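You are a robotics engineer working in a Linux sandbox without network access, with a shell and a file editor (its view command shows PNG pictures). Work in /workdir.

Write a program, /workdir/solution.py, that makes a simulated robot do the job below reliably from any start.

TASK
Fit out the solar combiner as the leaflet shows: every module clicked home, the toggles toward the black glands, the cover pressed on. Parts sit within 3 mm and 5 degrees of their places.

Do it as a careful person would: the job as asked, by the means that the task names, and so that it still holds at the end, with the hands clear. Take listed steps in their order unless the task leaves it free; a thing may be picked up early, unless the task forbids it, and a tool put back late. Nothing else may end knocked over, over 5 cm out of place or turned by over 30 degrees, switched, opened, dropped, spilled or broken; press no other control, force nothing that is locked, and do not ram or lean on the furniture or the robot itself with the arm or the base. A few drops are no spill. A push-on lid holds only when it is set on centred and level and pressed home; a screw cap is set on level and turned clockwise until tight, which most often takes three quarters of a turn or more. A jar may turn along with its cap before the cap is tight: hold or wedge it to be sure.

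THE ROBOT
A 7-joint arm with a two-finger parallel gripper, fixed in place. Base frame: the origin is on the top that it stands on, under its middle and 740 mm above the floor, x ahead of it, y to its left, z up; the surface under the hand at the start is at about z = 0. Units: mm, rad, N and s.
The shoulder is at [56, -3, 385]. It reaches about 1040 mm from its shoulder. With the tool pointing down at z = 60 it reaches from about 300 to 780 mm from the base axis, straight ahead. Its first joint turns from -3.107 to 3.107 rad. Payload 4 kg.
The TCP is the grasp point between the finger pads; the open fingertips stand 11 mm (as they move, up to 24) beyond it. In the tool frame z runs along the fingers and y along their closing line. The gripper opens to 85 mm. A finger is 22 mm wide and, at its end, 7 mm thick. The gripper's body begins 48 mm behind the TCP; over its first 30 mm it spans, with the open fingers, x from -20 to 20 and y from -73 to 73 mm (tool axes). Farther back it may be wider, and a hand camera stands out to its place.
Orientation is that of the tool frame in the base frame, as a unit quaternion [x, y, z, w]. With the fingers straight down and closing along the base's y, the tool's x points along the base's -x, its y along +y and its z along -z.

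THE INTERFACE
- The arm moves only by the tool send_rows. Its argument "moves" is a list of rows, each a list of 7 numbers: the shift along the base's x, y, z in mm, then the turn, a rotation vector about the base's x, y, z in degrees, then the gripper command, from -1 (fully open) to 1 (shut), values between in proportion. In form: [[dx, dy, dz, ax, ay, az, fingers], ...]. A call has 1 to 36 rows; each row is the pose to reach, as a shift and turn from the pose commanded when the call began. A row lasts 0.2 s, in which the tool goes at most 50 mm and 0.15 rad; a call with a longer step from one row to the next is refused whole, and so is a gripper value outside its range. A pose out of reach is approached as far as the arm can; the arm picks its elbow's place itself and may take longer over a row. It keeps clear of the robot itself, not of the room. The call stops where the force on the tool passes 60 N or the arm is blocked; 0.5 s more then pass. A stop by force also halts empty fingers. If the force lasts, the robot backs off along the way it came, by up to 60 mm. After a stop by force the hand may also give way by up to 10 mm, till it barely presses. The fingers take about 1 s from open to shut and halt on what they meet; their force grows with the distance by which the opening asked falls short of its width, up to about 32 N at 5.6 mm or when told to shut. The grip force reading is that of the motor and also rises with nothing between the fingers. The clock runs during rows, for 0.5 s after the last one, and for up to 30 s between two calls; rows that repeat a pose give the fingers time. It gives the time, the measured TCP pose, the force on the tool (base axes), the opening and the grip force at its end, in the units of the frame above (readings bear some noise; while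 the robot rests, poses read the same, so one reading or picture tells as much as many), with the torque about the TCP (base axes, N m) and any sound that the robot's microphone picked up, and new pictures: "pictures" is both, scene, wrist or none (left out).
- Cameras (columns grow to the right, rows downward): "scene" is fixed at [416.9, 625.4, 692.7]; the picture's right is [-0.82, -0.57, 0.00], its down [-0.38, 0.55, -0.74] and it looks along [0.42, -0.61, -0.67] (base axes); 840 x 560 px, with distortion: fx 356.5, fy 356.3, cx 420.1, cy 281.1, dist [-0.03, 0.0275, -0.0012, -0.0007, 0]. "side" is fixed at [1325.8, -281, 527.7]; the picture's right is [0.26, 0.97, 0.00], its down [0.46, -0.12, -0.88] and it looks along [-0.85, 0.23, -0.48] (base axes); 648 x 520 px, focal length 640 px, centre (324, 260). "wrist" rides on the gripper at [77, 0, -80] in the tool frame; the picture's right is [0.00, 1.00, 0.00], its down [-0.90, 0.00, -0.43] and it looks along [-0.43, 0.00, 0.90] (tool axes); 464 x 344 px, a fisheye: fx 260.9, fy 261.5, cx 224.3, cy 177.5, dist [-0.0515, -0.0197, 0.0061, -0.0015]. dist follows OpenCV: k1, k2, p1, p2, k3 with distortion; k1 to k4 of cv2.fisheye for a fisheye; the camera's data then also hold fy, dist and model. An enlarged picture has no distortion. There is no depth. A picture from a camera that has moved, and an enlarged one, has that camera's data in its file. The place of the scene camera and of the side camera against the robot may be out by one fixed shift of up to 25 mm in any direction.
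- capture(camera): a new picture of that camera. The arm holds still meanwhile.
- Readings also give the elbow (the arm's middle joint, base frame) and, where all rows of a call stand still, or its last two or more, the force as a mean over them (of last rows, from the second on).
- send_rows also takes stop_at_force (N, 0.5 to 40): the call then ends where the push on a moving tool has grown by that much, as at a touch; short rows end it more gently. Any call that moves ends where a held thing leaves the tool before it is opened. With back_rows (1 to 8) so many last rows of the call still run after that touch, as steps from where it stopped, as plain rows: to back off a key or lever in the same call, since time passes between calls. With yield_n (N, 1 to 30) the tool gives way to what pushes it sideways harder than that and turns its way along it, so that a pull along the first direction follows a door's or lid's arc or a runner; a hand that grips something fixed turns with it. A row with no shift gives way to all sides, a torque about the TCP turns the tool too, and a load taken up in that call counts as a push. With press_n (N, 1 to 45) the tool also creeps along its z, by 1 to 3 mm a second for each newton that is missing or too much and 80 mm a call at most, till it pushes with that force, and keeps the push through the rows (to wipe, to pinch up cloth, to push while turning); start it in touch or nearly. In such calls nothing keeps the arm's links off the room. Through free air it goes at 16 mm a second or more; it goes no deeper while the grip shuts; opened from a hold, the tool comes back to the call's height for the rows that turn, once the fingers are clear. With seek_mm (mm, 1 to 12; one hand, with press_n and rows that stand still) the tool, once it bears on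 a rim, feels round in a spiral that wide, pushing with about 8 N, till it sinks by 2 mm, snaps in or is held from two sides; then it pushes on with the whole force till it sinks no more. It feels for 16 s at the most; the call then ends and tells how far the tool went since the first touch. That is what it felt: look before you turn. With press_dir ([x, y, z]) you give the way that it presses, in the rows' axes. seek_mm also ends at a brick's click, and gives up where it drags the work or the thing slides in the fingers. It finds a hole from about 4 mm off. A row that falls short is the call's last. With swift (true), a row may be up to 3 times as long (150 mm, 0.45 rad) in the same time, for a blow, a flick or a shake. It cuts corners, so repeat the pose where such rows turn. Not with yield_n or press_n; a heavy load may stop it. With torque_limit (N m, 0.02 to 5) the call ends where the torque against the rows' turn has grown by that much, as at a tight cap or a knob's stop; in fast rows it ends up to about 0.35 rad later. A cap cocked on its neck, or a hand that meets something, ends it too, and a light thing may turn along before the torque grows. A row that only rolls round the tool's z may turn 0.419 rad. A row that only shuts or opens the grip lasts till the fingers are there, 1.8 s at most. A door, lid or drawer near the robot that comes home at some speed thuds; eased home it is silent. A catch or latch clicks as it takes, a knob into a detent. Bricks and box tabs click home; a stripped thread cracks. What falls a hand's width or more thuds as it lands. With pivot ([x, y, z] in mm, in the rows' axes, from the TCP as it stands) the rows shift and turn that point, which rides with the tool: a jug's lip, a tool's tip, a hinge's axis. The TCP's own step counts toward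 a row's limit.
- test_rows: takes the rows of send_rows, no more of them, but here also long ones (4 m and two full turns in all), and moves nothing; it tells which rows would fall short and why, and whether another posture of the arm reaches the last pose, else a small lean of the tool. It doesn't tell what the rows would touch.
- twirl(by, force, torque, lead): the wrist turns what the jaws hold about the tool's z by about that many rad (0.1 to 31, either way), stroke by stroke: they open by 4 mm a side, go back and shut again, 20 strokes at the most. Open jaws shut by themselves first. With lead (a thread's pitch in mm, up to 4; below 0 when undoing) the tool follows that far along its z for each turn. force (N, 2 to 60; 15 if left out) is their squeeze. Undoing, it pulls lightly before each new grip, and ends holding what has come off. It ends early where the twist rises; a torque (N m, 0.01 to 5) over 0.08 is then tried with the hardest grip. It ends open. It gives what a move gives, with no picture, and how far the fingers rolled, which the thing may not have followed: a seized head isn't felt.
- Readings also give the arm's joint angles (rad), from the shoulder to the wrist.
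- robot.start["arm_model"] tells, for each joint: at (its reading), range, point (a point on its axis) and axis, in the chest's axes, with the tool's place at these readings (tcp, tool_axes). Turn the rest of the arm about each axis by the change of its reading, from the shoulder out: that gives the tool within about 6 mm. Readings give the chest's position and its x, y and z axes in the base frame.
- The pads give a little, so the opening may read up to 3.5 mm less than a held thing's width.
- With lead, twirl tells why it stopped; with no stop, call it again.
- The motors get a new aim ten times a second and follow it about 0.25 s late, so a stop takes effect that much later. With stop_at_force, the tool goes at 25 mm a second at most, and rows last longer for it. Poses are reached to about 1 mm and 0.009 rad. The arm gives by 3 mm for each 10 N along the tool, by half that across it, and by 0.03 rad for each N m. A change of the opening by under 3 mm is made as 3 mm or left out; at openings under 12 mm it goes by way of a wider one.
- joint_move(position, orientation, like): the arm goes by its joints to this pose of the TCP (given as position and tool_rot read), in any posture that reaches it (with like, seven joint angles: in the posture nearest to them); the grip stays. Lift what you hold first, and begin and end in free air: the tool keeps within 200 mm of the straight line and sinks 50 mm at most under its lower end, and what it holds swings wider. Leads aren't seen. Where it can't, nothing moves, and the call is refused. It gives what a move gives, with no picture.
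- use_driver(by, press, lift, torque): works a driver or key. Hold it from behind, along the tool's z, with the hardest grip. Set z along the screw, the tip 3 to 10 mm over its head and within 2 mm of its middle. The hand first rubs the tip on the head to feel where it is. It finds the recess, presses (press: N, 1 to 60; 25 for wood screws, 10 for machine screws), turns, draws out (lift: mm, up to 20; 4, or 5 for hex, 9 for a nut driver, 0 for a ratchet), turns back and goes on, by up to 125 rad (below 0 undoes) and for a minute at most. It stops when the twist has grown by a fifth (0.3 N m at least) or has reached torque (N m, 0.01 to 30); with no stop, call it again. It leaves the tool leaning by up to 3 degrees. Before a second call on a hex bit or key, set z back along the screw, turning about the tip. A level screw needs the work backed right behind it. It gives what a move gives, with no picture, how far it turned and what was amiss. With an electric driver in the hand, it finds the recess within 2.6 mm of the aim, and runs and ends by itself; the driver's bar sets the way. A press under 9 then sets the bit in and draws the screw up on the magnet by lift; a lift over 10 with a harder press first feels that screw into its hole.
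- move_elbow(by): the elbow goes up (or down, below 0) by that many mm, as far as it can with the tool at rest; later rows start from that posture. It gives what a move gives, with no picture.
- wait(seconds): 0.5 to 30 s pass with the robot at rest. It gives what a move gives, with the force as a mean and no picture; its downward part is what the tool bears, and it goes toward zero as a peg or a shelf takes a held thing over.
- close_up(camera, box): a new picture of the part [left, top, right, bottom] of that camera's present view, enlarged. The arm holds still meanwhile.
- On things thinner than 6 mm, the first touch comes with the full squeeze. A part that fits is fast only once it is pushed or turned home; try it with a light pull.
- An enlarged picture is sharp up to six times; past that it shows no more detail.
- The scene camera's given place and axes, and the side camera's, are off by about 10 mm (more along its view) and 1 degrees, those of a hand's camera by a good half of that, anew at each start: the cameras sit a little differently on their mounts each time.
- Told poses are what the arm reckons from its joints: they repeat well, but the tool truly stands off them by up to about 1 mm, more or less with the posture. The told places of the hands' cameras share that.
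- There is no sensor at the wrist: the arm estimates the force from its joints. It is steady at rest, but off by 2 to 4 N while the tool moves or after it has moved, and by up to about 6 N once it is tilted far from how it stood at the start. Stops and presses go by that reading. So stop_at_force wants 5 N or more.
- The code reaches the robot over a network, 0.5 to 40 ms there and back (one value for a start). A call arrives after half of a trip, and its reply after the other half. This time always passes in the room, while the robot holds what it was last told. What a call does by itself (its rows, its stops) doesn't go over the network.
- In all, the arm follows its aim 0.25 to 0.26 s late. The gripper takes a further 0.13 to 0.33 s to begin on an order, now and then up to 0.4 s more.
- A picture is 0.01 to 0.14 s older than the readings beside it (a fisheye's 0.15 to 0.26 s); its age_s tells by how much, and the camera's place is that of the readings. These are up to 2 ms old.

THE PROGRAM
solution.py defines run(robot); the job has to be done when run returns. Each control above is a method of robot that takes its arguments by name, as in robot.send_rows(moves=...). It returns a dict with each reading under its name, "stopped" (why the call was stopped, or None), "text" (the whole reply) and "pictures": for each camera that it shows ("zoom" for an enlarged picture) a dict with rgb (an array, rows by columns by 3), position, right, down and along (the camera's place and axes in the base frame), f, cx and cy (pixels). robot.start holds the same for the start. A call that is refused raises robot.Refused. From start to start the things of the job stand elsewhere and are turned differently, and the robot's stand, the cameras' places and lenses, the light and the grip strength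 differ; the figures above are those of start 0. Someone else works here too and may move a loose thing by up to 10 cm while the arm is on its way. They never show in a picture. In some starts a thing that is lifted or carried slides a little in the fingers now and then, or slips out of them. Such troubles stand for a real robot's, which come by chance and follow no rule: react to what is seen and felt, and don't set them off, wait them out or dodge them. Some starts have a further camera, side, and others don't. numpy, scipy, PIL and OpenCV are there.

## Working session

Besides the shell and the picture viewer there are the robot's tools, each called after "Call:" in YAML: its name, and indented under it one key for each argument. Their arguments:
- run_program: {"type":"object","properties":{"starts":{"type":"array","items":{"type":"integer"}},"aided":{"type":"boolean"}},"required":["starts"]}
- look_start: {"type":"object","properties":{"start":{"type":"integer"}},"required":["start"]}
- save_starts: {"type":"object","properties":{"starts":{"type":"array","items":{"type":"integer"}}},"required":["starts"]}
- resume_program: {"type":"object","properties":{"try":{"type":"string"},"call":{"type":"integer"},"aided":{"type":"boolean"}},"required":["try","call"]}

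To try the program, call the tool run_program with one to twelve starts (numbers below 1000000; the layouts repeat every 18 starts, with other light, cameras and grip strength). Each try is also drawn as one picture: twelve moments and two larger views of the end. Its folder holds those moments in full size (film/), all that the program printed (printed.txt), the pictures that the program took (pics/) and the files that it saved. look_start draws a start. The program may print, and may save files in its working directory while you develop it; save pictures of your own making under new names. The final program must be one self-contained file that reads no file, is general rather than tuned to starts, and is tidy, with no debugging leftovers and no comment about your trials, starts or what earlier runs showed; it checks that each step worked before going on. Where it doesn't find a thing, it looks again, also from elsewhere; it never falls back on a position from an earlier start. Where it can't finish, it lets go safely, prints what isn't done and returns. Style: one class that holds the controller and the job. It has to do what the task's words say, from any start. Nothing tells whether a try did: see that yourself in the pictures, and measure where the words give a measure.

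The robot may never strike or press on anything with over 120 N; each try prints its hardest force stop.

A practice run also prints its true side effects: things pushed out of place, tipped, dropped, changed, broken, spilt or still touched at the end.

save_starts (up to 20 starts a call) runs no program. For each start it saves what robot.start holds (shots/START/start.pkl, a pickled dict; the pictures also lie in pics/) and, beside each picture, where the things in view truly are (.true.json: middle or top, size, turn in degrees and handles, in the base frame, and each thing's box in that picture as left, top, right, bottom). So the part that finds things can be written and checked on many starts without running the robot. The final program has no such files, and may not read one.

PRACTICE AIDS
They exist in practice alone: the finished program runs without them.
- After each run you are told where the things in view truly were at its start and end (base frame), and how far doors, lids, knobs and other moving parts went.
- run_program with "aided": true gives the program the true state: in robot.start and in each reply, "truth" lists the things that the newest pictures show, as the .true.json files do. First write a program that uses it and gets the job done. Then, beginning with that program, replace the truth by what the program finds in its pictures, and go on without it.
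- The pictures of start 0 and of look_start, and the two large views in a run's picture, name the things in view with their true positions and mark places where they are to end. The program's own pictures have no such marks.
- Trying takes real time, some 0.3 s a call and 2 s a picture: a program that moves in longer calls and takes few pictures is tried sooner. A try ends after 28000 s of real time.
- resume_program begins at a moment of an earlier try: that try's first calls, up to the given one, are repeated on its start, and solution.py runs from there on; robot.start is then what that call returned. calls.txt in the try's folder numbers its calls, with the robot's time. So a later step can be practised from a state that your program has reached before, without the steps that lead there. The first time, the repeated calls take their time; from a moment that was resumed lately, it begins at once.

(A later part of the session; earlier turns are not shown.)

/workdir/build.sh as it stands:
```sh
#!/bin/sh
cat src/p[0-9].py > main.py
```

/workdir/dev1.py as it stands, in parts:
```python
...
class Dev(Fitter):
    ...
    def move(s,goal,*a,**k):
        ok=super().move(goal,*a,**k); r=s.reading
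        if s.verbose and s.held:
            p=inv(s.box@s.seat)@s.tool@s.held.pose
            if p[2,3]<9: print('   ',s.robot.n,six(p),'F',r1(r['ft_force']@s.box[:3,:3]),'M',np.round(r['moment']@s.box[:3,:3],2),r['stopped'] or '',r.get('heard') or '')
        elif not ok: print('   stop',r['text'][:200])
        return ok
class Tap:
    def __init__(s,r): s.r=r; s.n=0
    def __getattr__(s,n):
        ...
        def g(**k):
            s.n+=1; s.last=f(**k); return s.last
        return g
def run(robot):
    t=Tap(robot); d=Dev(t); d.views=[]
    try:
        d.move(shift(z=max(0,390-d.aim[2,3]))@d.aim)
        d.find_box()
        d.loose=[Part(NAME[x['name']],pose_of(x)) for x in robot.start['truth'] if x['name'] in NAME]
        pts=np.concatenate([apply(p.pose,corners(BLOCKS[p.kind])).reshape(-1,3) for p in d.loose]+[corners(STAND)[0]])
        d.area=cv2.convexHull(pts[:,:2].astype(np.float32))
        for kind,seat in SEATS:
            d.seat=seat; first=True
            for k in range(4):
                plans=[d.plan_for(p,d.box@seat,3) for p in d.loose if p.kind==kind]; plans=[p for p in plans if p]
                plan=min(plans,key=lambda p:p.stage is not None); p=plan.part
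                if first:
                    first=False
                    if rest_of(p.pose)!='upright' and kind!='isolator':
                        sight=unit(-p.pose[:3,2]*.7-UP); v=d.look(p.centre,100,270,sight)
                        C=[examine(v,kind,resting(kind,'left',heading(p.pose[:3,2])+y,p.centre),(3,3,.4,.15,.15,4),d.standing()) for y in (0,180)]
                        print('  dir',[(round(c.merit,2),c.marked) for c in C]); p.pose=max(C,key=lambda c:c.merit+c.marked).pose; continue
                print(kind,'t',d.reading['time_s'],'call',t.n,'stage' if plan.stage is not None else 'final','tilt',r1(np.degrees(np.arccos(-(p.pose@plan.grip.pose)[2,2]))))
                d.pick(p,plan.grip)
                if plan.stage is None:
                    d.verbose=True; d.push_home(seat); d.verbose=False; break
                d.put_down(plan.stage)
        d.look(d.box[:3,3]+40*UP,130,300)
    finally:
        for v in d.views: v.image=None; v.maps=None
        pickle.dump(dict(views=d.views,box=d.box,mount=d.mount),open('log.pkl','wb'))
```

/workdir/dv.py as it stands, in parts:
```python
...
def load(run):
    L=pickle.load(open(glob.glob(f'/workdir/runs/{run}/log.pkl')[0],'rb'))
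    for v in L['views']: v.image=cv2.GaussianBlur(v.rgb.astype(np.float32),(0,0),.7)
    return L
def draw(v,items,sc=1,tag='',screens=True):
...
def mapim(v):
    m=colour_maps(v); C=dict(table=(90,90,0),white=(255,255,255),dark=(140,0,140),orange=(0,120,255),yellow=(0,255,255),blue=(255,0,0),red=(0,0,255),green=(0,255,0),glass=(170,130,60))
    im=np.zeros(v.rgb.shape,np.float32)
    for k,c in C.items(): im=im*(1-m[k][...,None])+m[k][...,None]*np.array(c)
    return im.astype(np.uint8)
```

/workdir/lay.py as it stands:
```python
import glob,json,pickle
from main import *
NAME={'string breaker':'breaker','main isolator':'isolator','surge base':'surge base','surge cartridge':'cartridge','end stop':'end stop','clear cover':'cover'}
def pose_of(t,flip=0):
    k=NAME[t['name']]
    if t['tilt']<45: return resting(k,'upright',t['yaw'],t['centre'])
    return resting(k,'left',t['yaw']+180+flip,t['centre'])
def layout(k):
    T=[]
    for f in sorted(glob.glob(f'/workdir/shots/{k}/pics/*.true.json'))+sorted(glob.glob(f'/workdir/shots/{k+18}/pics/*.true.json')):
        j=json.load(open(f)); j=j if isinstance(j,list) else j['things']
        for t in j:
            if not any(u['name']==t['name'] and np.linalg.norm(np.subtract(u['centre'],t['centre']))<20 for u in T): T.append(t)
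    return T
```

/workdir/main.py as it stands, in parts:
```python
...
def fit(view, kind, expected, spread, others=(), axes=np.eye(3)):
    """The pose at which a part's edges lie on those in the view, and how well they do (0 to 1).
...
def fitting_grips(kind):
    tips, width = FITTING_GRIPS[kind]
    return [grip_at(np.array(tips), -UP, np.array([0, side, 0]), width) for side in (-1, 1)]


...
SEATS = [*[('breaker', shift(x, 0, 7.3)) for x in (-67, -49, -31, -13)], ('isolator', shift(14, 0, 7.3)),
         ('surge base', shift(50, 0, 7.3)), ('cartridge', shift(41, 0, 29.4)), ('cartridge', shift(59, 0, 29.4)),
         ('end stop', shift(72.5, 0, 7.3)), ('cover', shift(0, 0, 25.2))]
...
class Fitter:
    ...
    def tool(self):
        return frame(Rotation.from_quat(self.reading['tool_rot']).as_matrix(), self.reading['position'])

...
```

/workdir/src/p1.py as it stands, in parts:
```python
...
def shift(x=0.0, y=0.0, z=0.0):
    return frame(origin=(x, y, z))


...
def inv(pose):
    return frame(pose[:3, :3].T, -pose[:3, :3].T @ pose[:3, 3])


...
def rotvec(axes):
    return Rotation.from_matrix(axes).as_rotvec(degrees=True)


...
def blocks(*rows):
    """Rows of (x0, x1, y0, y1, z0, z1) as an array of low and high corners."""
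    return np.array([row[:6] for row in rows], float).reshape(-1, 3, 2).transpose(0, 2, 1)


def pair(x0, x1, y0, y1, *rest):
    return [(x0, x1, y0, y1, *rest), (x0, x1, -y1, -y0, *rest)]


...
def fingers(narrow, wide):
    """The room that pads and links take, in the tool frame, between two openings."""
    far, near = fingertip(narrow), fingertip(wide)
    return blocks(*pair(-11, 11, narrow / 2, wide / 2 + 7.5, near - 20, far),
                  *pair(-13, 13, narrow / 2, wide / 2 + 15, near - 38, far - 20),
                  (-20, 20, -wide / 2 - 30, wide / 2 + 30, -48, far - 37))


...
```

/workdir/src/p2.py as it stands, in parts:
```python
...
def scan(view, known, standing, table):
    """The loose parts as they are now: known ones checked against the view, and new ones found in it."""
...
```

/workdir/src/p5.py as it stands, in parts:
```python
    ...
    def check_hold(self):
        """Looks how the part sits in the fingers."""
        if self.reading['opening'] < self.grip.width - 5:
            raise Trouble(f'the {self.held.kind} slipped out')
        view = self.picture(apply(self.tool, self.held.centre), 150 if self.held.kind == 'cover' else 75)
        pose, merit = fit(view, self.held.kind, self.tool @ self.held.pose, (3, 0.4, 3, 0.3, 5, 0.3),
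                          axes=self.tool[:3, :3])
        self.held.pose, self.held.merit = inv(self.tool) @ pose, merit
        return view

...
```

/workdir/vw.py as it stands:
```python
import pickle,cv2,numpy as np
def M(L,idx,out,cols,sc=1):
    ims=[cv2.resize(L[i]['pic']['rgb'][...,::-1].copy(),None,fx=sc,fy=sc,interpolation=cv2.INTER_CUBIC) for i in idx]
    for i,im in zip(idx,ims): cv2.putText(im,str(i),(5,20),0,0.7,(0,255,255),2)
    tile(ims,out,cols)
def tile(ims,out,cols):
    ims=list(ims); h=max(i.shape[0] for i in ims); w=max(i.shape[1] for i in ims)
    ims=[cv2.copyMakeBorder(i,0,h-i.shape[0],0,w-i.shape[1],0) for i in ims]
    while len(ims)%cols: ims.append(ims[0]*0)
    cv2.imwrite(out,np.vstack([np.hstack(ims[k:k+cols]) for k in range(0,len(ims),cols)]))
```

Call:
run_program:
  starts: [13]
  aided: true

```text
start 13: the program crashed; ended at 154 s after 103 calls; force stops 0; side effects: none; picture: runs/014_start13/film.png
truly, at the start (base frame, mm): string breaker middle [635.0, 31.0, 36.0], turned 118.0 degrees; string breaker middle [735.0, -17.0, 36.0], turned 153.0 degrees; string breaker middle [672.0, -118.0, 36.0], turned 155.0 degrees; string breaker middle [712.0, -283.0, 36.0], turned 126.0 degrees; main isolator middle [542.0, -269.0, 18.0], turned 6.0 degrees; surge base middle [811.0, -142.0, 18.0], turned 125.0 degrees; surge cartridge middle [374.0, 136.0, 9.0], turned -36.0 degrees; surge cartridge middle [431.0, 258.0, 9.0], turned -93.0 degrees; end stop middle [342.0, 206.0, 5.0], turned 59.0 degrees; clear cover middle [391.0, -140.0, 39.0], turned -42.0 degrees; leaflet middle [301.0, -321.0, 133.0], turned 134.0 degrees
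truly, at the end (base frame, mm): string breaker middle [560.0, -72.0, 43.0], turned 135.0 degrees; string breaker middle [547.0, -59.0, 43.0], turned 135.0 degrees; string breaker middle [672.0, -118.0, 36.0], turned 155.0 degrees; string breaker middle [712.0, -283.0, 36.0], turned 126.0 degrees; main isolator middle [542.0, -269.0, 18.0], turned 6.0 degrees; surge base middle [811.0, -142.0, 18.0], turned 125.0 degrees; surge cartridge middle [374.0, 136.0, 9.0], turned -36.0 degrees; surge cartridge middle [431.0, 258.0, 9.0], turned -93.0 degrees; end stop middle [342.0, 206.0, 5.0], turned 59.0 degrees; clear cover middle [391.0, -140.0, 39.0], turned -42.0 degrees; leaflet middle [301.0, -321.0, 133.0], turned 134.0 degrees
 0.  0. ] 0.86
  hold 53 [-1.1 -0.1 -0.2  0.  -2.   0. ] 0.47 open 44.8
   box [ 0.1 -0.1  0.3  0.   0.   0. ] 0.79
breaker t 91.1 call 64 final tilt 0.0
  see breaker [-0.5 -0.2 -0.1  0.   0.  -0.1] 0.8
  hold 76 [-0.4  0.2 -0.5  0.  -0.8 -0. ] 0.85 open 45.1
  hold 79 [ 0.2 -0.   0.   0.   0.  -0. ] 0.86 open 45.1
   box [0.  0.2 0.2 0.  0.  0. ] 0.85
  hold 82 [ 0.3  0.1  1.4  0.   0.4 -0. ] 0.88 open 45.1
   box [ 0.   0.2  0.5  0.   0.  -0. ] 0.77
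    83 [ 3.4  0.   7.8 -0.2 -0.   0.2] F [-0.1  1.2  0. ] M [-0.1  0.  -0.1]  
    84 [ 0.5 -0.2  5.9 -0.2 -0.   0.2] F [1.1 2.3 0.6] M [-0.2  0.2 -0. ]  
    85 [ 0.3 -0.   2.  -0.1  0.   0.2] F [1.1 0.5 2.8] M [ 0.   0.2 -0.1] stopped in row 7: the force on the tool changed by as much as was asked; the commanded pose now lies on the row's line, as far along as the tool got 
    86 [ 0.2 -0.2  1.9 -0.3  0.2  0.1] F [1.4 1.  8. ] M [ 0.   0.2 -0.1]  
    87 [ 0.1 -0.1  1.8 -0.2  0.3  0.1] F [ 1.3  1.7 11.5] M [ 0.1  0.2 -0.1]  
    88 [ 0.2 -0.1  1.6 -0.3  0.6  0.1] F [ 1.5  1.8 15.9] M [ 0.1  0.2 -0.1]  
    89 [-0.4  0.2  0.7 -0.2  0.3  0.1] F [ 0.3  2.5 18.3] M [ 0.1  0.  -0.1]  snap
    90 [-0.5  0.1  0.7 -0.1  0.1  0.1] F [-2.3  1.6  0.9] M [-0.2  0.1 -0.1]  
    91 [-0.6  0.1  0.7 -0.1  0.1  0.1] F [-2.8  1.5 -6.6] M [-0.2  0.1 -0.1]  
    92 [-0.6  0.1  0.7 -0.1  0.1  0.1] F [-2.5  2.1 -0. ] M [-0.2  0.  -0.1]  
    93 [ 0.5 -0.2 -0.6 -0.1  0.1  0.1] F [-0.4  0.5  2.4] M [-0.  -0.  -0.1]  
breaker t 138.3 call 94 final tilt 0.0
  see breaker [-1.  -0.8 -0.   0.   0.  -0.2] 0.83
   stop time_s: 153.6
position: [670.3, -116.3, 119.1]
tool_rot: [0.217, 0.976, 0.003, 0.001]
ft_force: [0.1, -1.5, 0.6]
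moment: [0.28, 0.1, -0.18]
opening: 36.4
grasp_force: 0.0
joint angles: [-0.215, 1.026,
Traceback (most recent call last):
  File "/workdir/dev1.py", line 58, in run
    d.pick(p,plan.grip)
    ~~~~~~^^^^^^^^^^^^^
  File "/workdir/main.py", line 1039, in pick
    self.creep(shift(z=LIFT) @ tool, 20)
    ~~~~~~~~~~^^^^^^^^^^^^^^^^^^^^^^^^^^
  File "/workdir/main.py", line 824, in creep
    raise Trouble(f"the hand did not get through ({self.reading['stopped']})")
main.Trouble: the hand did not get through (stopped in row 3: the held thing left the tool; the commanded pose is now the measured one)
```

```bash
cd /workdir && cut -c1-150 runs/014_start13/printed.txt | head -24; wc -l main.py; cat > sv.py <<'E'
from dv import *
import sys
L=load(sys.argv[1]); ims=[]
for v in L['views']:
    if v.n in map(int,sys.argv[2:]):
        items=[(v.held[0],v.tool@v.held[1])] if v.held else []
        ims.append(draw(v,items,1.3,v.n))
tile(ims,'v/a.png',3)
E
python3 sv.py 014_start13 47 50 53 76 79 82
```

```text
breaker t 46.8 call 35 final tilt 0.0
  see breaker [-1.1 -0.6  0.1  0.   0.   0.6] 0.84
  hold 47 [-0.8 -0.2  0.9 -0.  -0.9  0. ] 0.41 open 44.8
  hold 50 [ 5.8  0.1 -3.1 -0.  -3.6 -0. ] 0.45 open 44.8
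   box [0.1 0.  0.  0.  0.  0. ] 0.86
  hold 53 [-1.1 -0.1 -0.2  0.  -2.   0. ] 0.47 open 44.8
   box [ 0.1 -0.1  0.3  0.   0.   0. ] 0.79
breaker t 91.1 call 64 final tilt 0.0
  see breaker [-0.5 -0.2 -0.1  0.   0.  -0.1] 0.8
  hold 76 [-0.4  0.2 -0.5  0.  -0.8 -0. ] 0.85 open 45.1
  hold 79 [ 0.2 -0.   0.   0.   0.  -0. ] 0.86 open 45.1
   box [0.  0.2 0.2 0.  0.  0. ] 0.85
  hold 82 [ 0.3  0.1  1.4  0.   0.4 -0. ] 0.88 open 45.1
   box [ 0.   0.2  0.5  0.   0.  -0. ] 0.77
    83 [ 3.4  0.   7.8 -0.2 -0.   0.2] F [-0.1  1.2  0. ] M [-0.1  0.  -0.1]  
    84 [ 0.5 -0.2  5.9 -0.2 -0.   0.2] F [1.1 2.3 0.6] M [-0.2  0.2 -0. ]  
    85 [ 0.3 -0.   2.  -0.1  0.   0.2] F [1.1 0.5 2.8] M [ 0.   0.2 -0.1] stopped in row 7: the force on the tool changed by as much as was asked; the
    86 [ 0.2 -0.2  1.9 -0.3  0.2  0.1] F [1.4 1.  8. ] M [ 0.   0.2 -0.1]  
    87 [ 0.1 -0.1  1.8 -0.2  0.3  0.1] F [ 1.3  1.7 11.5] M [ 0.1  0.2 -0.1]  
    88 [ 0.2 -0.1  1.6 -0.3  0.6  0.1] F [ 1.5  1.8 15.9] M [ 0.1  0.2 -0.1]  
    89 [-0.4  0.2  0.7 -0.2  0.3  0.1] F [ 0.3  2.5 18.3] M [ 0.1  0.  -0.1]  snap
    90 [-0.5  0.1  0.7 -0.1  0.1  0.1] F [-2.3  1.6  0.9] M [-0.2  0.1 -0.1]  
    91 [-0.6  0.1  0.7 -0.1  0.1  0.1] F [-2.8  1.5 -6.6] M [-0.2  0.1 -0.1]  
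    92 [-0.6  0.1  0.7 -0.1  0.1  0.1] F [-2.5  2.1 -0. ] M [-0.2  0.  -0.1]  
1102 main.py
```

View /workdir/v/a.png

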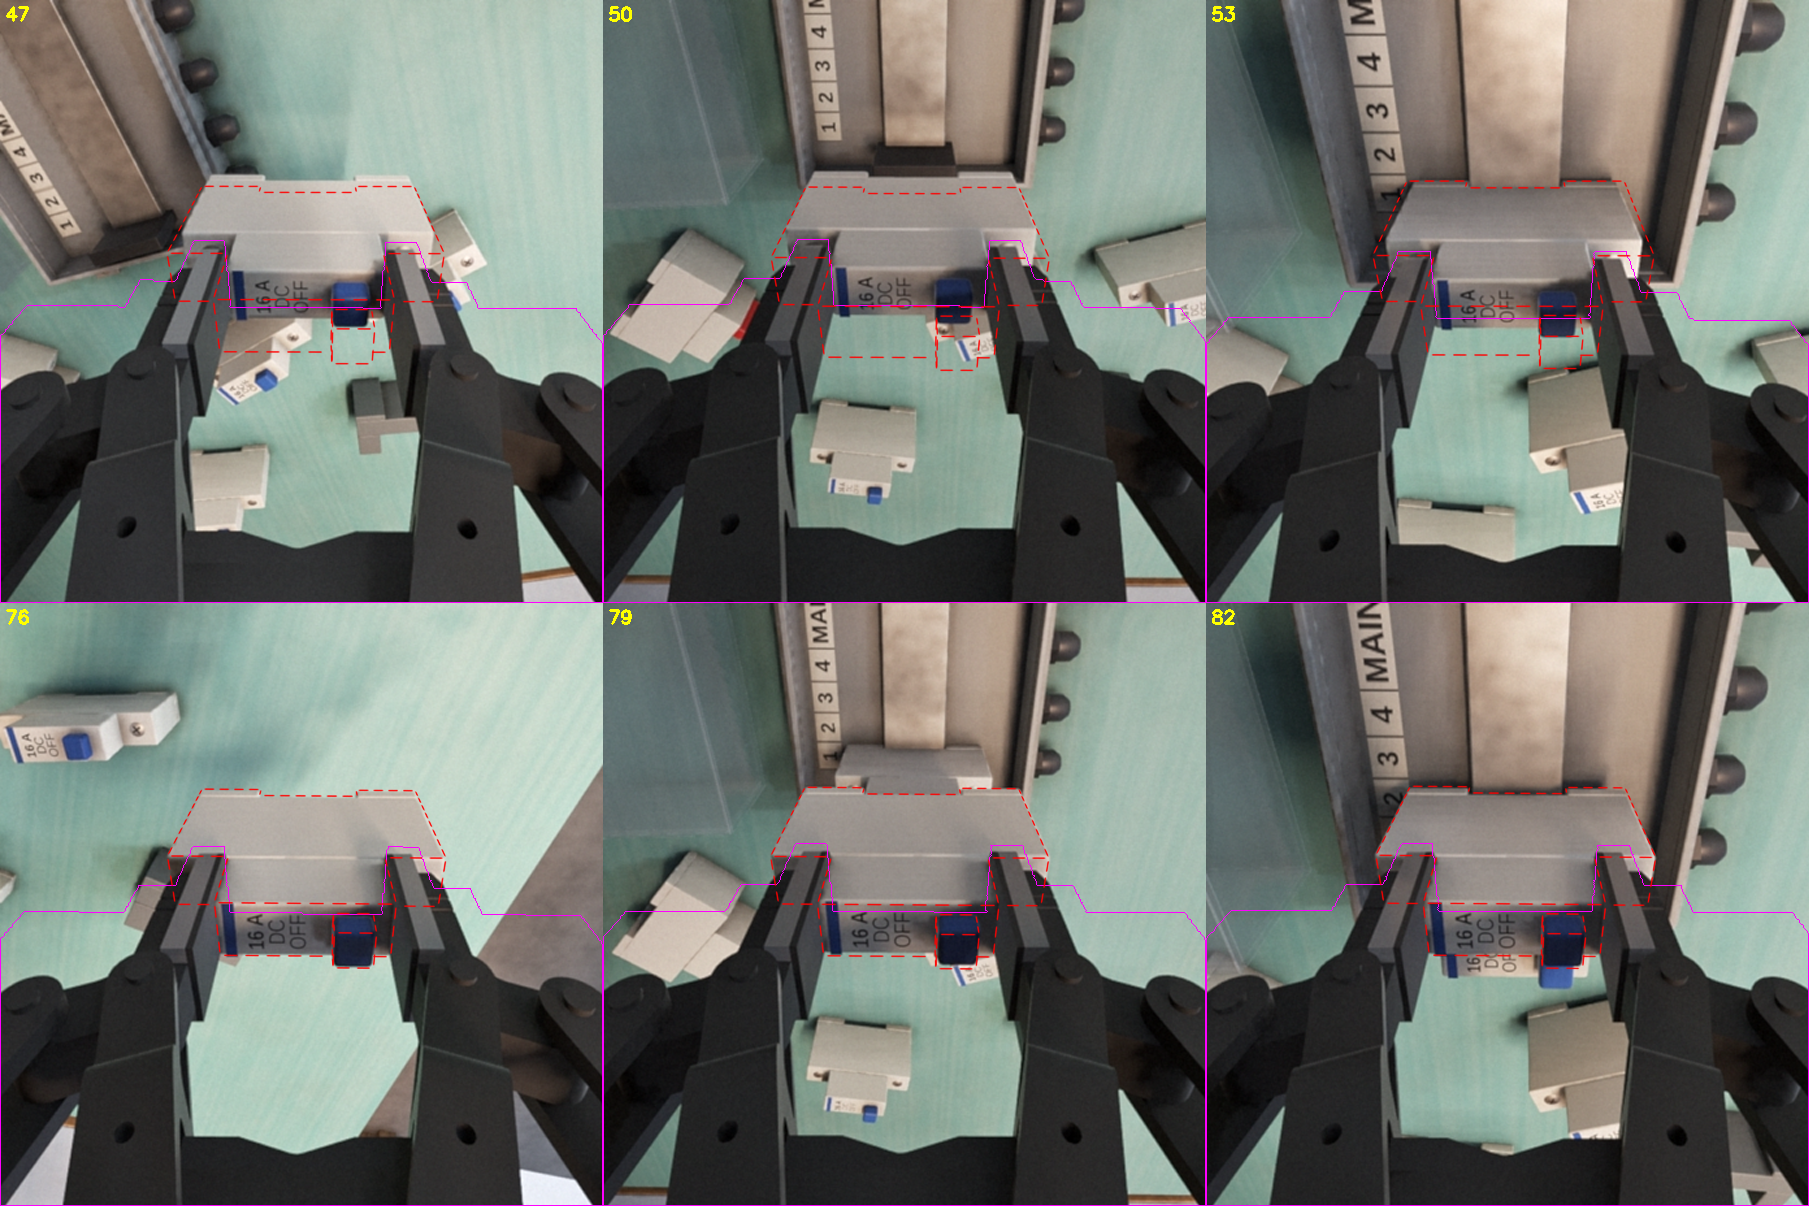

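```bash
cd /workdir && python3 - <<'E'
s=open('/workdir/src/p1.py').read()
s=s.replace("""                  (-20, 20, -wide / 2 - 30, wide / 2 + 30, -48, far - 37))""","""                  *pair(-20, 20, narrow / 2, wide / 2 + 30, -48, far - 37), (-20, 20, -wide / 2, wide / 2, -48, far - 48))""")
open('/workdir/src/p1.py','w').write(s)
E
./build.sh; cat > t8.py <<'E'
from dv import *
L=load('014_start13'); ims=[]
def six(p): return np.r_[p[:3,3],rotvec(p[:3,:3])].round(1)
g=[x for x in fitting_grips('breaker')]
for v in L['views']:
    if v.held:
        v.screens[0]=(fingers(45,47),v.tool)
        e=min((inv(x.pose) for x in g),key=lambda p:abs(p-v.held[1])[:3,:3].sum())
        t=time.time()
        R=[fit(v,'breaker',shift(z=-d)@v.tool@e,(3,.4,3,.3,4,.3),axes=v.tool[:3,:3]) for d in (0,6,12,18)]
        print(v.n,[round(m,2) for _,m in R],six(inv(v.tool@e)@max(R,key=lambda r:r[1])[0]),round(time.time()-t,2))
        ims.append(draw(v,[('breaker',max(R,key=lambda r:r[1])[0])],1,v.n))
tile(ims,'v/a.png',3)
E
python3 t8.py
```

```text
47 [0.43, 0.82, 0.85, 0.85] [ -0.8  -0.4 -12.5   0.   -0.4  -0. ] 0.07
50 [0.43, 0.81, 0.84, 0.79] [ -0.7  -0.3 -13.1   0.    0.2   0.1] 0.06
53 [0.46, 0.82, 0.84, 0.79] [ -0.1  -0.1 -12.8   0.    0.   -0. ] 0.05
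76 [0.83, 0.83, 0.43, 0.4] [-0.6  0.1 -1.4  0.1 -0.8 -0.1] 0.06
79 [0.79, 0.8, 0.39, 0.41] [-0.5 -0.1 -1.8  0.1 -1.  -0.1] 0.05
82 [0.81, 0.71, 0.45, 0.49] [ 0.2  0.1  0.5 -0.  -0.4 -0. ] 0.05
```

View /workdir/v/a.png

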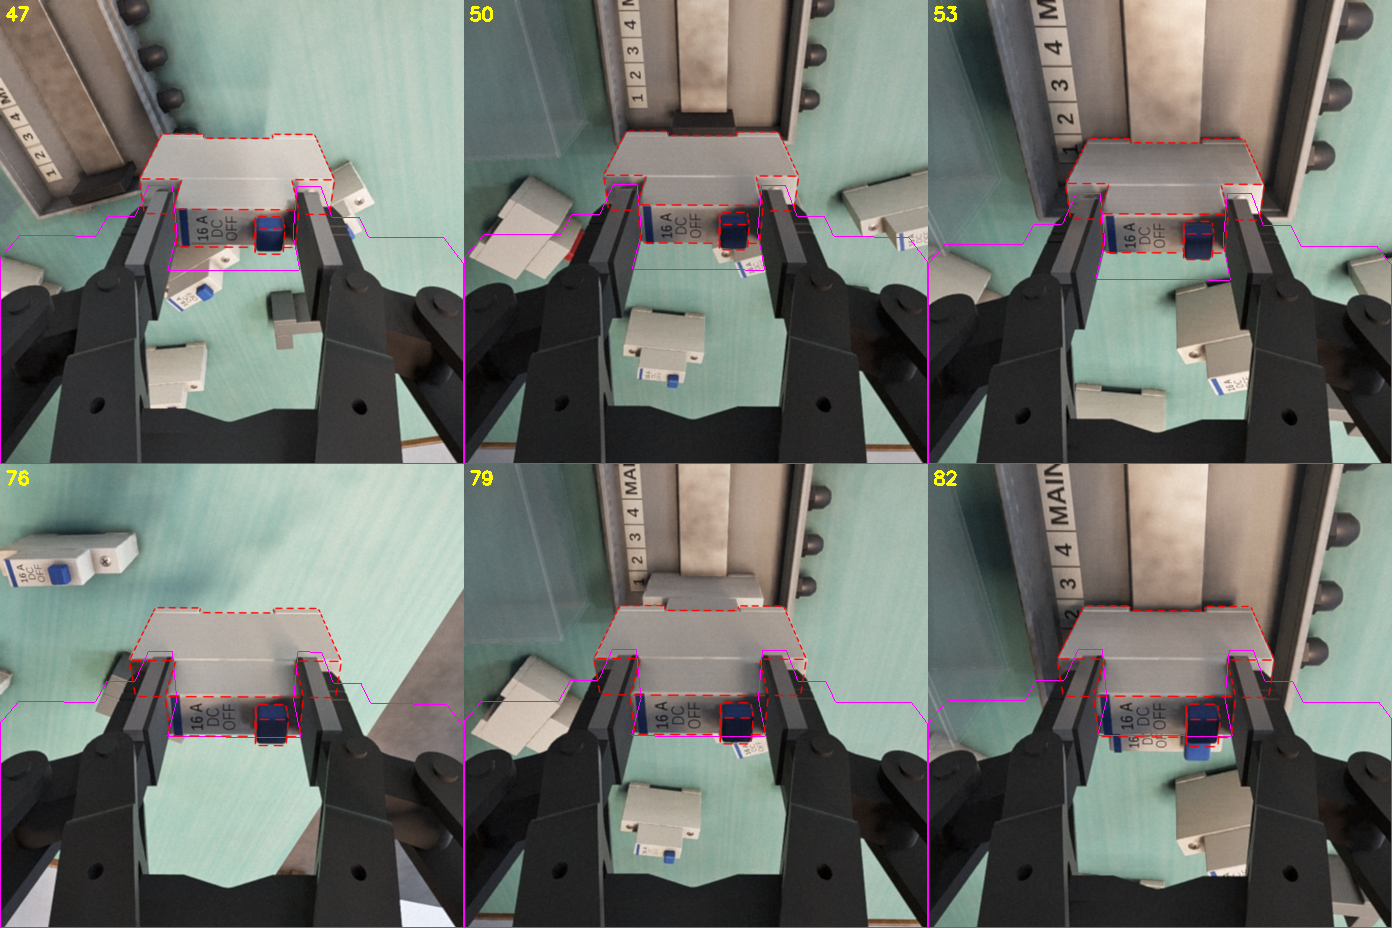

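```bash
cd /workdir && python3 - <<'E'
s=open('/workdir/src/p1.py').read()
s=s.replace("(-20, 20, -wide / 2, wide / 2, -48, far - 48))","(-20, 20, -wide / 2, wide / 2, -60, -45))")
open('/workdir/src/p1.py','w').write(s)
s=open('/workdir/src/p5.py').read()
old=s[s.index("        pose, merit = fit(view, self.held.kind"):s.index("        self.held.pose, self.held.merit =")]
new='''        fits = [fit(view, self.held.kind, shift(z=-slide) @ self.tool @ self.held.pose, spread, axes=self.tool[:3, :3])
                for slide, spread in [(0, (0.7, 0.3, 0.4, 0.2, 0.7, 0.2)), *[(d, (3, 0.4, 3, 0.3, 4, 0.3)) for d in (0, 7, 14)]]]
        pose, merit = max(fits, key=lambda found: found[1] + 0.08 * (found is fits[0]))
'''
s=s.replace(old,new)
open('/workdir/src/p5.py','w').write(s)
s=open('/workdir/dev1.py').read()
s=s.replace("r['stopped'] or ''","(r['stopped'] or '')[:16]").replace("print('   stop',r['text'][:200])","print('   stop',r['stopped'])")
s=s.replace("def run(robot):\n","def run(robot):\n    import contextlib\n    with open('out.txt','w') as f, contextlib.redirect_stdout(f): run2(robot)\ndef run2(robot):\n")
open('/workdir/dev1.py','w').write(s)
E
./build.sh
```

```text
(no output)
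```

Call:
run_program:
  starts: [8]
  aided: true

```text
start 8: the program crashed; ended at 330 s after 191 calls; force stops 0; side effects: cb main is still touched; picture: runs/015_start8/film.png
truly, at the start (base frame, mm): string breaker middle [655.0, -186.0, 36.0], turned 126.0 degrees; string breaker middle [587.0, -275.0, 36.0], turned 171.0 degrees; string breaker middle [689.0, -242.0, 36.0], turned 141.0 degrees; string breaker middle [793.0, -257.0, 36.0], turned 131.0 degrees; main isolator middle [804.0, -377.0, 18.0], turned 135.0 degrees; surge base middle [549.0, -373.0, 18.0], turned 133.0 degrees; surge cartridge middle [398.0, 17.0, 9.0], turned 37.0 degrees; surge cartridge middle [413.0, -281.0, 9.0], turned -7.0 degrees; end stop middle [283.0, 181.0, 5.0], turned -65.0 degrees; clear cover middle [293.0, -148.0, 39.0], turned 128.0 degrees; leaflet middle [168.0, -369.0, 133.0], turned 136.0 degrees
truly, at the end (base frame, mm): string breaker middle [525.0, -178.0, 43.0], turned 135.0 degrees; string breaker middle [512.0, -165.0, 43.0], turned 135.0 degrees; string breaker middle [499.0, -153.0, 43.0], turned 135.0 degrees; string breaker middle [487.0, -140.0, 43.0], turned 135.0 degrees; main isolator middle [804.0, -377.0, 128.0], turned 85.0 degrees; surge base middle [549.0, -373.0, 18.0], turned 133.0 degrees; surge cartridge middle [398.0, 17.0, 9.0], turned 37.0 degrees; surge cartridge middle [413.0, -281.0, 9.0], turned -7.0 degrees; end stop middle [283.0, 181.0, 5.0], turned -65.0 degrees; clear cover middle [293.0, -148.0, 39.0], turned 128.0 degrees
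Traceback (most recent call last):
  File "/workdir/dev1.py", line 40, in run
    with open('out.txt','w') as f, contextlib.redirect_stdout(f): run2(robot)
                                                                  ~~~~^^^^^^^
  File "/workdir/dev1.py", line 64, in run2
    d.put_down(plan.stage)
    ~~~~~~~~~~^^^^^^^^^^^^
  File "/workdir/main.py", line 1057, in put_down
    self.travel(way.above)
    ~~~~~~~~~~~^^^^^^^^^^^
  File "/workdir/main.py", line 879, in travel
    raise Trouble(f'a move was refused ({refusal})') from None
main.Trouble: a move was refused (it found no way there; nothing moved)
```

```bash
cd /workdir && grep -v "^    [0-9]" runs/015_start8/out.txt | cut -c1-120 | tail -32; grep snap runs/015_start8/out.txt; tail -5 runs/015_start8/calls.txt; ls runs/015_start8
```

```text
   box [ 0.1 -0.  -0.1  0.  -0.   0. ] 0.84
  hold 53 [ 0.1  0.  -0.  -0.   0.2 -0. ] 0.86 open 44.9
   box [ 0.2  0.1  0.3 -0.   0.  -0. ] 0.84
breaker t 94.2 call 65 final tilt 0.0
  see breaker [ 0.1 -0.4 -0.1 -0.   0.  -0.3] 0.85
  hold 77 [ 0.2 -0.1 -0.1  0.  -0.2  0. ] 0.81 open 44.9
  hold 80 [-0.5 -0.2  0.  -0.  -0.  -0. ] 0.81 open 44.9
   box [ 0.2  0.1  0.1 -0.   0.   0. ] 0.84
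  hold 83 [ 0.4 -0.1 -0.  -0.  -0.2 -0. ] 0.86 open 44.9
   box [ 0.   0.   0.2 -0.   0.   0. ] 0.87
breaker t 167.4 call 95 final tilt 0.0
  see breaker [-0.8 -0.3 -0.1 -0.   0.   0.2] 0.84
  hold 107 [ 0.3 -0.3 -0.1  0.   0.1  0. ] 0.73 open 44.9
  hold 110 [ 0.  -0.4 -0.1  0.  -0.1 -0. ] 0.71 open 44.9
   box [ 0.  -0.2  0.1 -0.   0.  -0. ] 0.85
  hold 113 [ 0.1 -0.2  0.1 -0.  -0.4 -0. ] 0.85 open 44.9
   box [ 0.  -0.   0.3 -0.   0.   0. ] 0.86
breaker t 214.5 call 125 stage tilt 10.0
  see breaker [-0.2 -1.  -0.2 -0.   0.   0.1] 0.87
  hold 137 [-0.1 -0.3  0.1  0.  -0.2  0. ] 0.82 open 44.9
  hold 141 [-0.1 -0.3 -0.  -0.  -0.1 -0. ] 0.85 open 44.9
  see breaker [ 0.4  0.1 -0.1 -0.   0.   0.3] 0.88
breaker t 253.7 call 148 final tilt 0.0
  see breaker [-0.4 -0.  -0.1 -0.  -0.  -0.2] 0.89
  hold 160 [ 0.4 -0.4 -0.1  0.  -0.1  0. ] 0.62 open 44.9
  hold 163 [-0.3 -0.4 -0.   0.   0.2  0. ] 0.79 open 44.9
   box [ 0.   0.   0.1 -0.   0.   0. ] 0.85
  hold 166 [ 0.2 -0.2  0.  -0.  -0.4  0. ] 0.84 open 44.9
   box [ 0.  -0.1  0.3  0.   0.   0. ] 0.87
isolator t 298.5 call 178 stage tilt 45.0
  see isolator [-0.1  0.5  0.5 -0.2 -0.   0. ] 0.93
  hold 190 [-0.1  0.1 -0.3 -0.1  0.   0. ] 0.86 open 44.9
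    60 [ 0.2  0.   0.1 -0.2  0.6 -0.2] F [ 0.1 -1.1 16.5] M [-0.  -0.1  0.2]  snap
    90 [ 0.1  0.2  0.1 -0.2  0.1 -0.1] F [-0.6 -0.6 16. ] M [-0.  -0.3  0.2]  snap
    120 [-0.2  0.  -0.1 -0.1  0.5 -0. ] F [-0.3 -0.3 18.2] M [ 0.  -0.3  0.3]  snap
    173 [ 0.2 -0.   0.2 -0.3  0.4  0.1] F [-0.9 -0.6 16.7] M [ 0.2 -0.2  0.2]  snap
186 322.5 s send_rows
187 325.5 s send_rows
188 328.6 s send_rows
189 329.6 s wait
190 329.6 s close_up
calls.txt
film
film.png
log.pkl
out.txt
pics
printed.txt
solution.py
```

```bash
cd /workdir && awk 'NR>1{d=$2-p; if(d>3.5) printf "%s:%.0f:%s ",$1,d,$4} {p=$2}' runs/015_start8/calls.txt; python3 - <<'E'
s=open('/workdir/dev1.py').read()
s=s.replace("""            s.n+=1; s.last=f(**k); return s.last""","""            s.n+=1
            try: s.last=f(**k)
            except s.r.Refused as e:
                print('REFUSED',n,e,{a:np.round(b,2).tolist() for a,b in k.items() if a!='moves'},'from',s.q,s.p); raise
            s.q=s.last.get('joint angles',getattr(s,'q',0)); s.p=s.last.get('position',getattr(s,'p',0))
            return s.last""")
s=s.replace("def __init__(s,r): s.r=r; s.n=0","def __init__(s,r): s.r=r; s.n=0; s.q=s.p=0")
s=s.replace("for kind,seat in SEATS:","for kind,seat in SEATS[4:]:")
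open('/workdir/dev1.py','w').write(s)
E
```

```text
18:6:joint_move 27:6:joint_move 51:4:send_rows 65:5:send_rows 66:16:joint_move 78:16:joint_move 81:4:send_rows 95:5:send_rows 111:4:send_rows 125:5:send_rows 126:4:joint_move 161:4:joint_move 164:4:send_rows 178:5:send_rows 179:13:joint_move 181:4:send_rows 
```

Call:
run_program:
  starts: [8]
  aided: true

```text
start 8: the program crashed; ended at 172 s after 103 calls; force stops 0; side effects: none; picture: runs/016_start8/film.png
truly, at the start (base frame, mm): string breaker middle [655.0, -186.0, 36.0], turned 126.0 degrees; string breaker middle [587.0, -275.0, 36.0], turned 171.0 degrees; string breaker middle [689.0, -242.0, 36.0], turned 141.0 degrees; string breaker middle [793.0, -257.0, 36.0], turned 131.0 degrees; main isolator middle [804.0, -377.0, 18.0], turned 135.0 degrees; surge base middle [549.0, -373.0, 18.0], turned 133.0 degrees; surge cartridge middle [398.0, 17.0, 9.0], turned 37.0 degrees; surge cartridge middle [413.0, -281.0, 9.0], turned -7.0 degrees; end stop middle [283.0, 181.0, 5.0], turned -65.0 degrees; clear cover middle [293.0, -148.0, 39.0], turned 128.0 degrees; leaflet middle [168.0, -369.0, 133.0], turned 136.0 degrees
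truly, at the end (base frame, mm): string breaker middle [655.0, -186.0, 36.0], turned 126.0 degrees; string breaker middle [587.0, -275.0, 36.0], turned 171.0 degrees; string breaker middle [689.0, -242.0, 36.0], turned 141.0 degrees; string breaker middle [793.0, -257.0, 36.0], turned 131.0 degrees; main isolator middle [467.0, -121.0, 43.0], turned 135.0 degrees; surge base middle [553.0, -379.0, 19.0], turned -72.0 degrees; surge cartridge middle [398.0, 17.0, 9.0], turned 37.0 degrees; surge cartridge middle [413.0, -281.0, 9.0], turned -7.0 degrees; end stop middle [283.0, 181.0, 5.0], turned -65.0 degrees; clear cover middle [293.0, -148.0, 39.0], turned 128.0 degrees; leaflet middle [168.0, -369.0, 133.0], turned 136.0 degrees
Traceback (most recent call last):
  File "/workdir/dev1.py", line 45, in run
    with open('out.txt','w') as f, contextlib.redirect_stdout(f): run2(robot)
                                                                  ~~~~^^^^^^^
  File "/workdir/dev1.py", line 66, in run2
    d.pick(p,plan.grip)
    ~~~~~~^^^^^^^^^^^^^
  File "/workdir/main.py", line 1041, in pick
    self.check_hold()
    ~~~~~~~~~~~~~~~^^
  File "/workdir/dev1.py", line 19, in check_hold
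    a=s.held.pose; v=super().check_hold(); print('  hold',s.robot.n,six(inv(a)@s.held.pose),round(s.held.merit,2),'open',s.reading['opening'])
                     ~~~~~~~~~~~~~~~~~~^^
  File "/workdir/main.py", line 1046, in check_hold
    raise Trouble(f'the {self.held.kind} slipped out')
main.Trouble: the surge base slipped out
```

```bash
cd /workdir && cut -c1-120 runs/016_start8/out.txt; python3 sv.py 016_start8 52 61 74 90 96 102; grep -c . runs/016_start8/calls.txt; tail -12 runs/016_start8/calls.txt | tr '\n' ';'
```

```text
isolator t 47.0 call 35 stage tilt 30.0
  see isolator [-0.2  0.5  0.3 -0.4 -0.   0. ] 0.89
  hold 47 [-0.3  0.1 -0.1 -0.   0.2  0. ] 0.91 open 44.9
  hold 53 [ 0.6 -0.1 -0.6 -0.  -0.2 -0. ] 0.88 open 44.9
  see isolator [ 1.1 -0.9 -0.4 -0.  -0.   0.4] 0.82
isolator t 100.0 call 60 final tilt 0.0
  see isolator [-0.7  0.  -0.1 -0.   0.  -0.4] 0.9
  hold 72 [ 0.   0.1  0.2 -0.  -0.5 -0. ] 0.87 open 44.9
  hold 75 [-0.4 -0.1  0.   0.   0.4  0. ] 0.85 open 44.9
   box [-0.   0.2  0.   0.   0.   0. ] 0.87
  hold 78 [-0.3 -0.2  0.1 -0.   0.3 -0. ] 0.89 open 44.9
   box [ 0.1  0.   0.4 -0.   0.   0. ] 0.88
    79 [ 4.   0.1  7.9 -0.2  0.1  0.1] F [-0.2 -1.1 -0.6] M [ 0.1 -0.1  0.2]  
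    80 [ 0.4 -0.2  6.4 -0.2  0.1  0.1] F [ 0.1 -1.1 -1. ] M [ 0.1 -0.   0.1]  
    81 [ 0.1 -0.1  1.4 -0.2  0.1  0.1] F [ 0.8 -1.4 -2.5] M [0.2 0.1 0.1] stopped in row 7 
    82 [ 0.1 -0.2  1.3 -0.3  0.2  0.1] F [ 0.5 -1.8  2.9] M [0.2 0.1 0. ]  
    83 [-0.  -0.2  1.2 -0.2  0.3  0.1] F [ 0.7 -1.   8.9] M [0.2 0.1 0. ]  
    84 [-0.  -0.2  1.1 -0.2  0.3  0.1] F [ 1.3 -0.5 13.3] M [0.3 0.  0. ]  
    85 [-0.4 -0.   0.2 -0.3  0.4  0.1] F [-1.4 -0.4 14.7] M [ 0.3 -0.1  0.1]  snap
    86 [-0.5  0.1  0.2 -0.2  0.5  0.1] F [ 0.6 -0.8  0.1] M [-0.1  0.  -0.2]  
    87 [-0.3  0.2  0.3 -0.1  0.3  0.1] F [  2.6  -0.1 -11.3] M [-0.1  0.1  0.2]  
    88 [-0.3  0.2  0.3 -0.1  0.3  0.1] F [ 2.7  0.3 -3.7] M [-0.1 -0.   0.1]  
    89 [-0.  -0.1  0.3 -0.3 -0.2  0.1] F [ 0.6 -0.6  1. ] M [-0.1 -0.   0.1]  
  dir [(0.88, False), (0.35, False)]
surge base t 153.0 call 93 stage tilt 5.0
  see surge base [-0.1 -0.1 -0.3  0.1 -0.  -0. ] 0.83
103
92 153.0 s wait;93 153.1 s close_up;94 155.8 s joint_move;95 157.3 s send_rows;96 160.7 s send_rows;97 161.7 s wait;98 161.7 s close_up;99 162.7 s send_rows;100 165.0 s send_rows;101 166.1 s send_rows;102 168.8 s send_rows;103 171.9 s send_rows;Traceback (most recent call last):
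  File "/workdir/sv.py", line 8, in <module>
    tile(ims,'v/a.png',3)
    ~~~~^^^^^^^^^^^^^^^^^
  File "/workdir/vw.py", line 7, in tile
    ims=list(ims); h=max(i.shape[0] for i in ims); w=max(i.shape[1] for i in ims)
                     ~~~^^^^^^^^^^^^^^^^^^^^^^^^^
ValueError: max() iterable argument is empty
```

```bash
cd /workdir && python3 sv.py 016_start8 47 53 58 93 98; ls runs/016_start8/film; python3 -c "
import cv2
a=cv2.imread('v/a.png'); import glob
f=sorted(glob.glob('runs/016_start8/film/*'))[-1]; print(f); b=cv2.imread(f); print(a.shape,b.shape)"
```

```text
00_0s.png
01_13s.png
02_25s.png
03_46s.png
04_63s.png
05_76s.png
06_87s.png
07_100s.png
08_116s.png
09_141s.png
10_157s.png
11_172s.png
runs/016_start8/film/11_172s.png
(1206, 1809, 3) (400, 640, 3)
```

View /workdir/runs/016_start8/film.png

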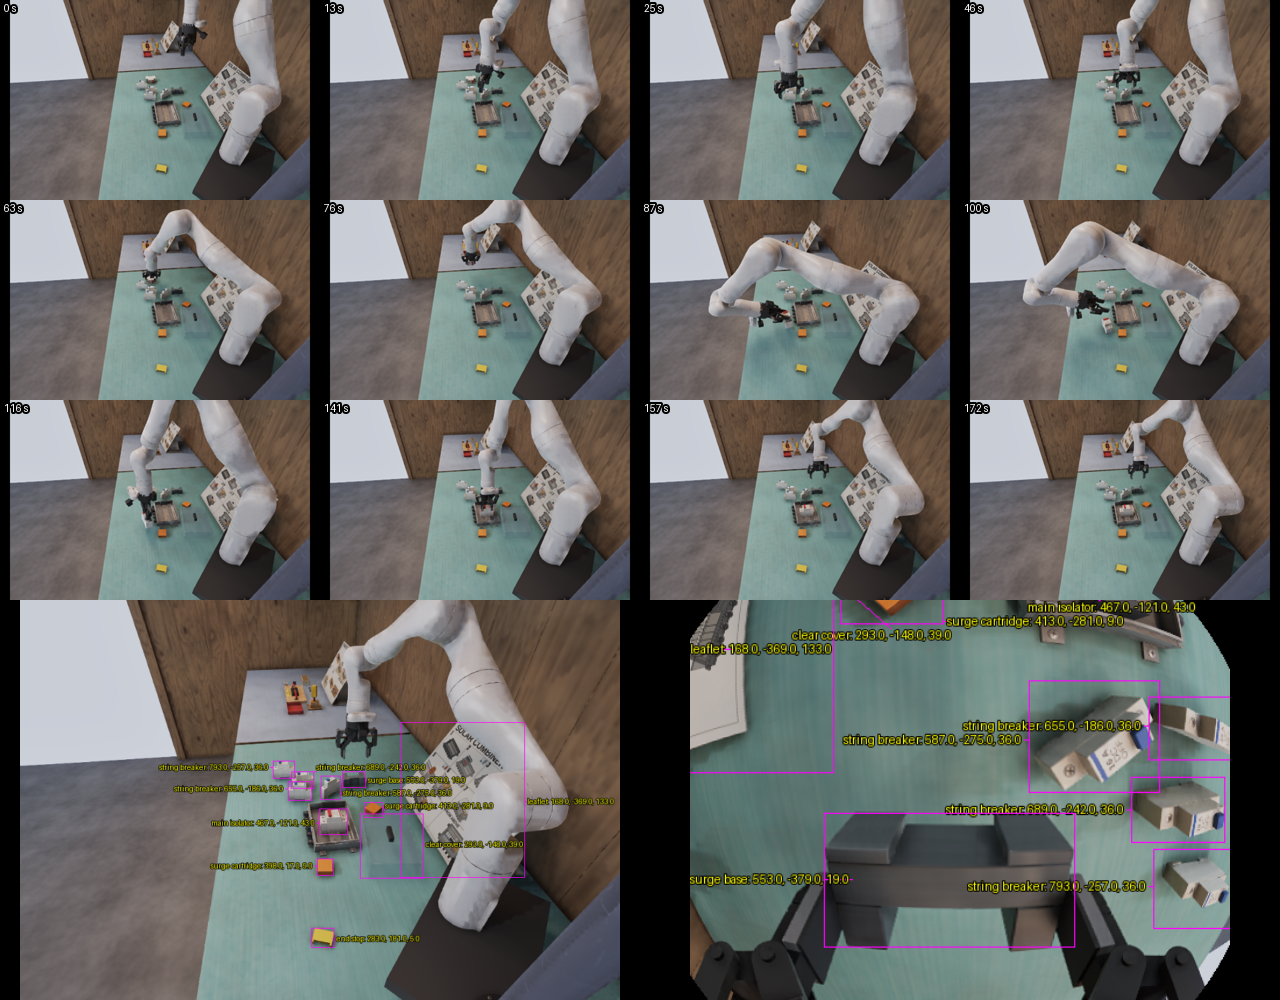

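```bash
cd /workdir && python3 - <<'E'
import cProfile,pstats,sys
from t3 import *
L=load('012_start0')
def go():
    for v in L['views'][L['n']:]:
        scan(v,[],[(BLOCKS['box'],L['box'])],(blocks(*[(x,x+100,y,y+100,-1,0) for x in range(-500,500,100) for y in range(-300,300,100)]),L['box']))
cProfile.run('go()','/tmp/p'); pstats.Stats('/tmp/p').sort_stats('cumtime').print_stats(16)
ims=[]
for s,i in ((3,12),(3,14),(0,12),(7,13),(9,15),(16,12)):
    L=load(f'012_start{s}'); v=L['views'][min(i,len(L['views'])-1)]; ims+=[draw(v,[],1,(s,i)),mapim(v)]
tile(ims,'v/a.png',4)
E
```

```text
Sat Dec 26 00:58:22 2026    /tmp/p

         12090501 function calls in 47.845 seconds

   Ordered by: cumulative time
   List reduced from 262 to 16 due to restriction <16>

   ncalls  tottime  percall  cumtime  percall filename:lineno(function)
        1    0.000    0.000   47.845   47.845 {built-in method builtins.exec}
        1    0.000    0.000   47.845   47.845 <string>:1(<module>)
        1    0.003    0.003   47.845   47.845 <stdin>:4(go)
        8    0.224    0.028   47.841    5.980 /workdir/main.py:583(scan)
     1256    0.101    0.000   37.650    0.030 /workdir/main.py:569(candidates)
      184    0.371    0.002   34.602    0.188 /workdir/main.py:349(match)
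    21810    0.096    0.000   26.771    0.001 {built-in method builtins.sum}
    60750    0.156    0.000   26.675    0.000 /workdir/main.py:365(<genexpr>)
    38940   26.445    0.001   26.445    0.001 {matchTemplate}
      595    0.129    0.000    8.902    0.015 /workdir/main.py:544(examine)
      595    0.494    0.001    8.210    0.014 /workdir/main.py:455(fit)
     2975    0.890    0.000    5.041    0.002 /workdir/main.py:404(trace)
    22405    0.540    0.000    2.808    0.000 /workdir/main.py:282(paint)
   280673    0.091    0.000    2.700    0.000 /workdir/main.py:135(rest_of)
    65430    0.536    0.000    2.656    0.000 /workdir/main.py:129(resting)
   310219    0.397    0.000    2.617    0.000 {built-in method builtins.max}
```

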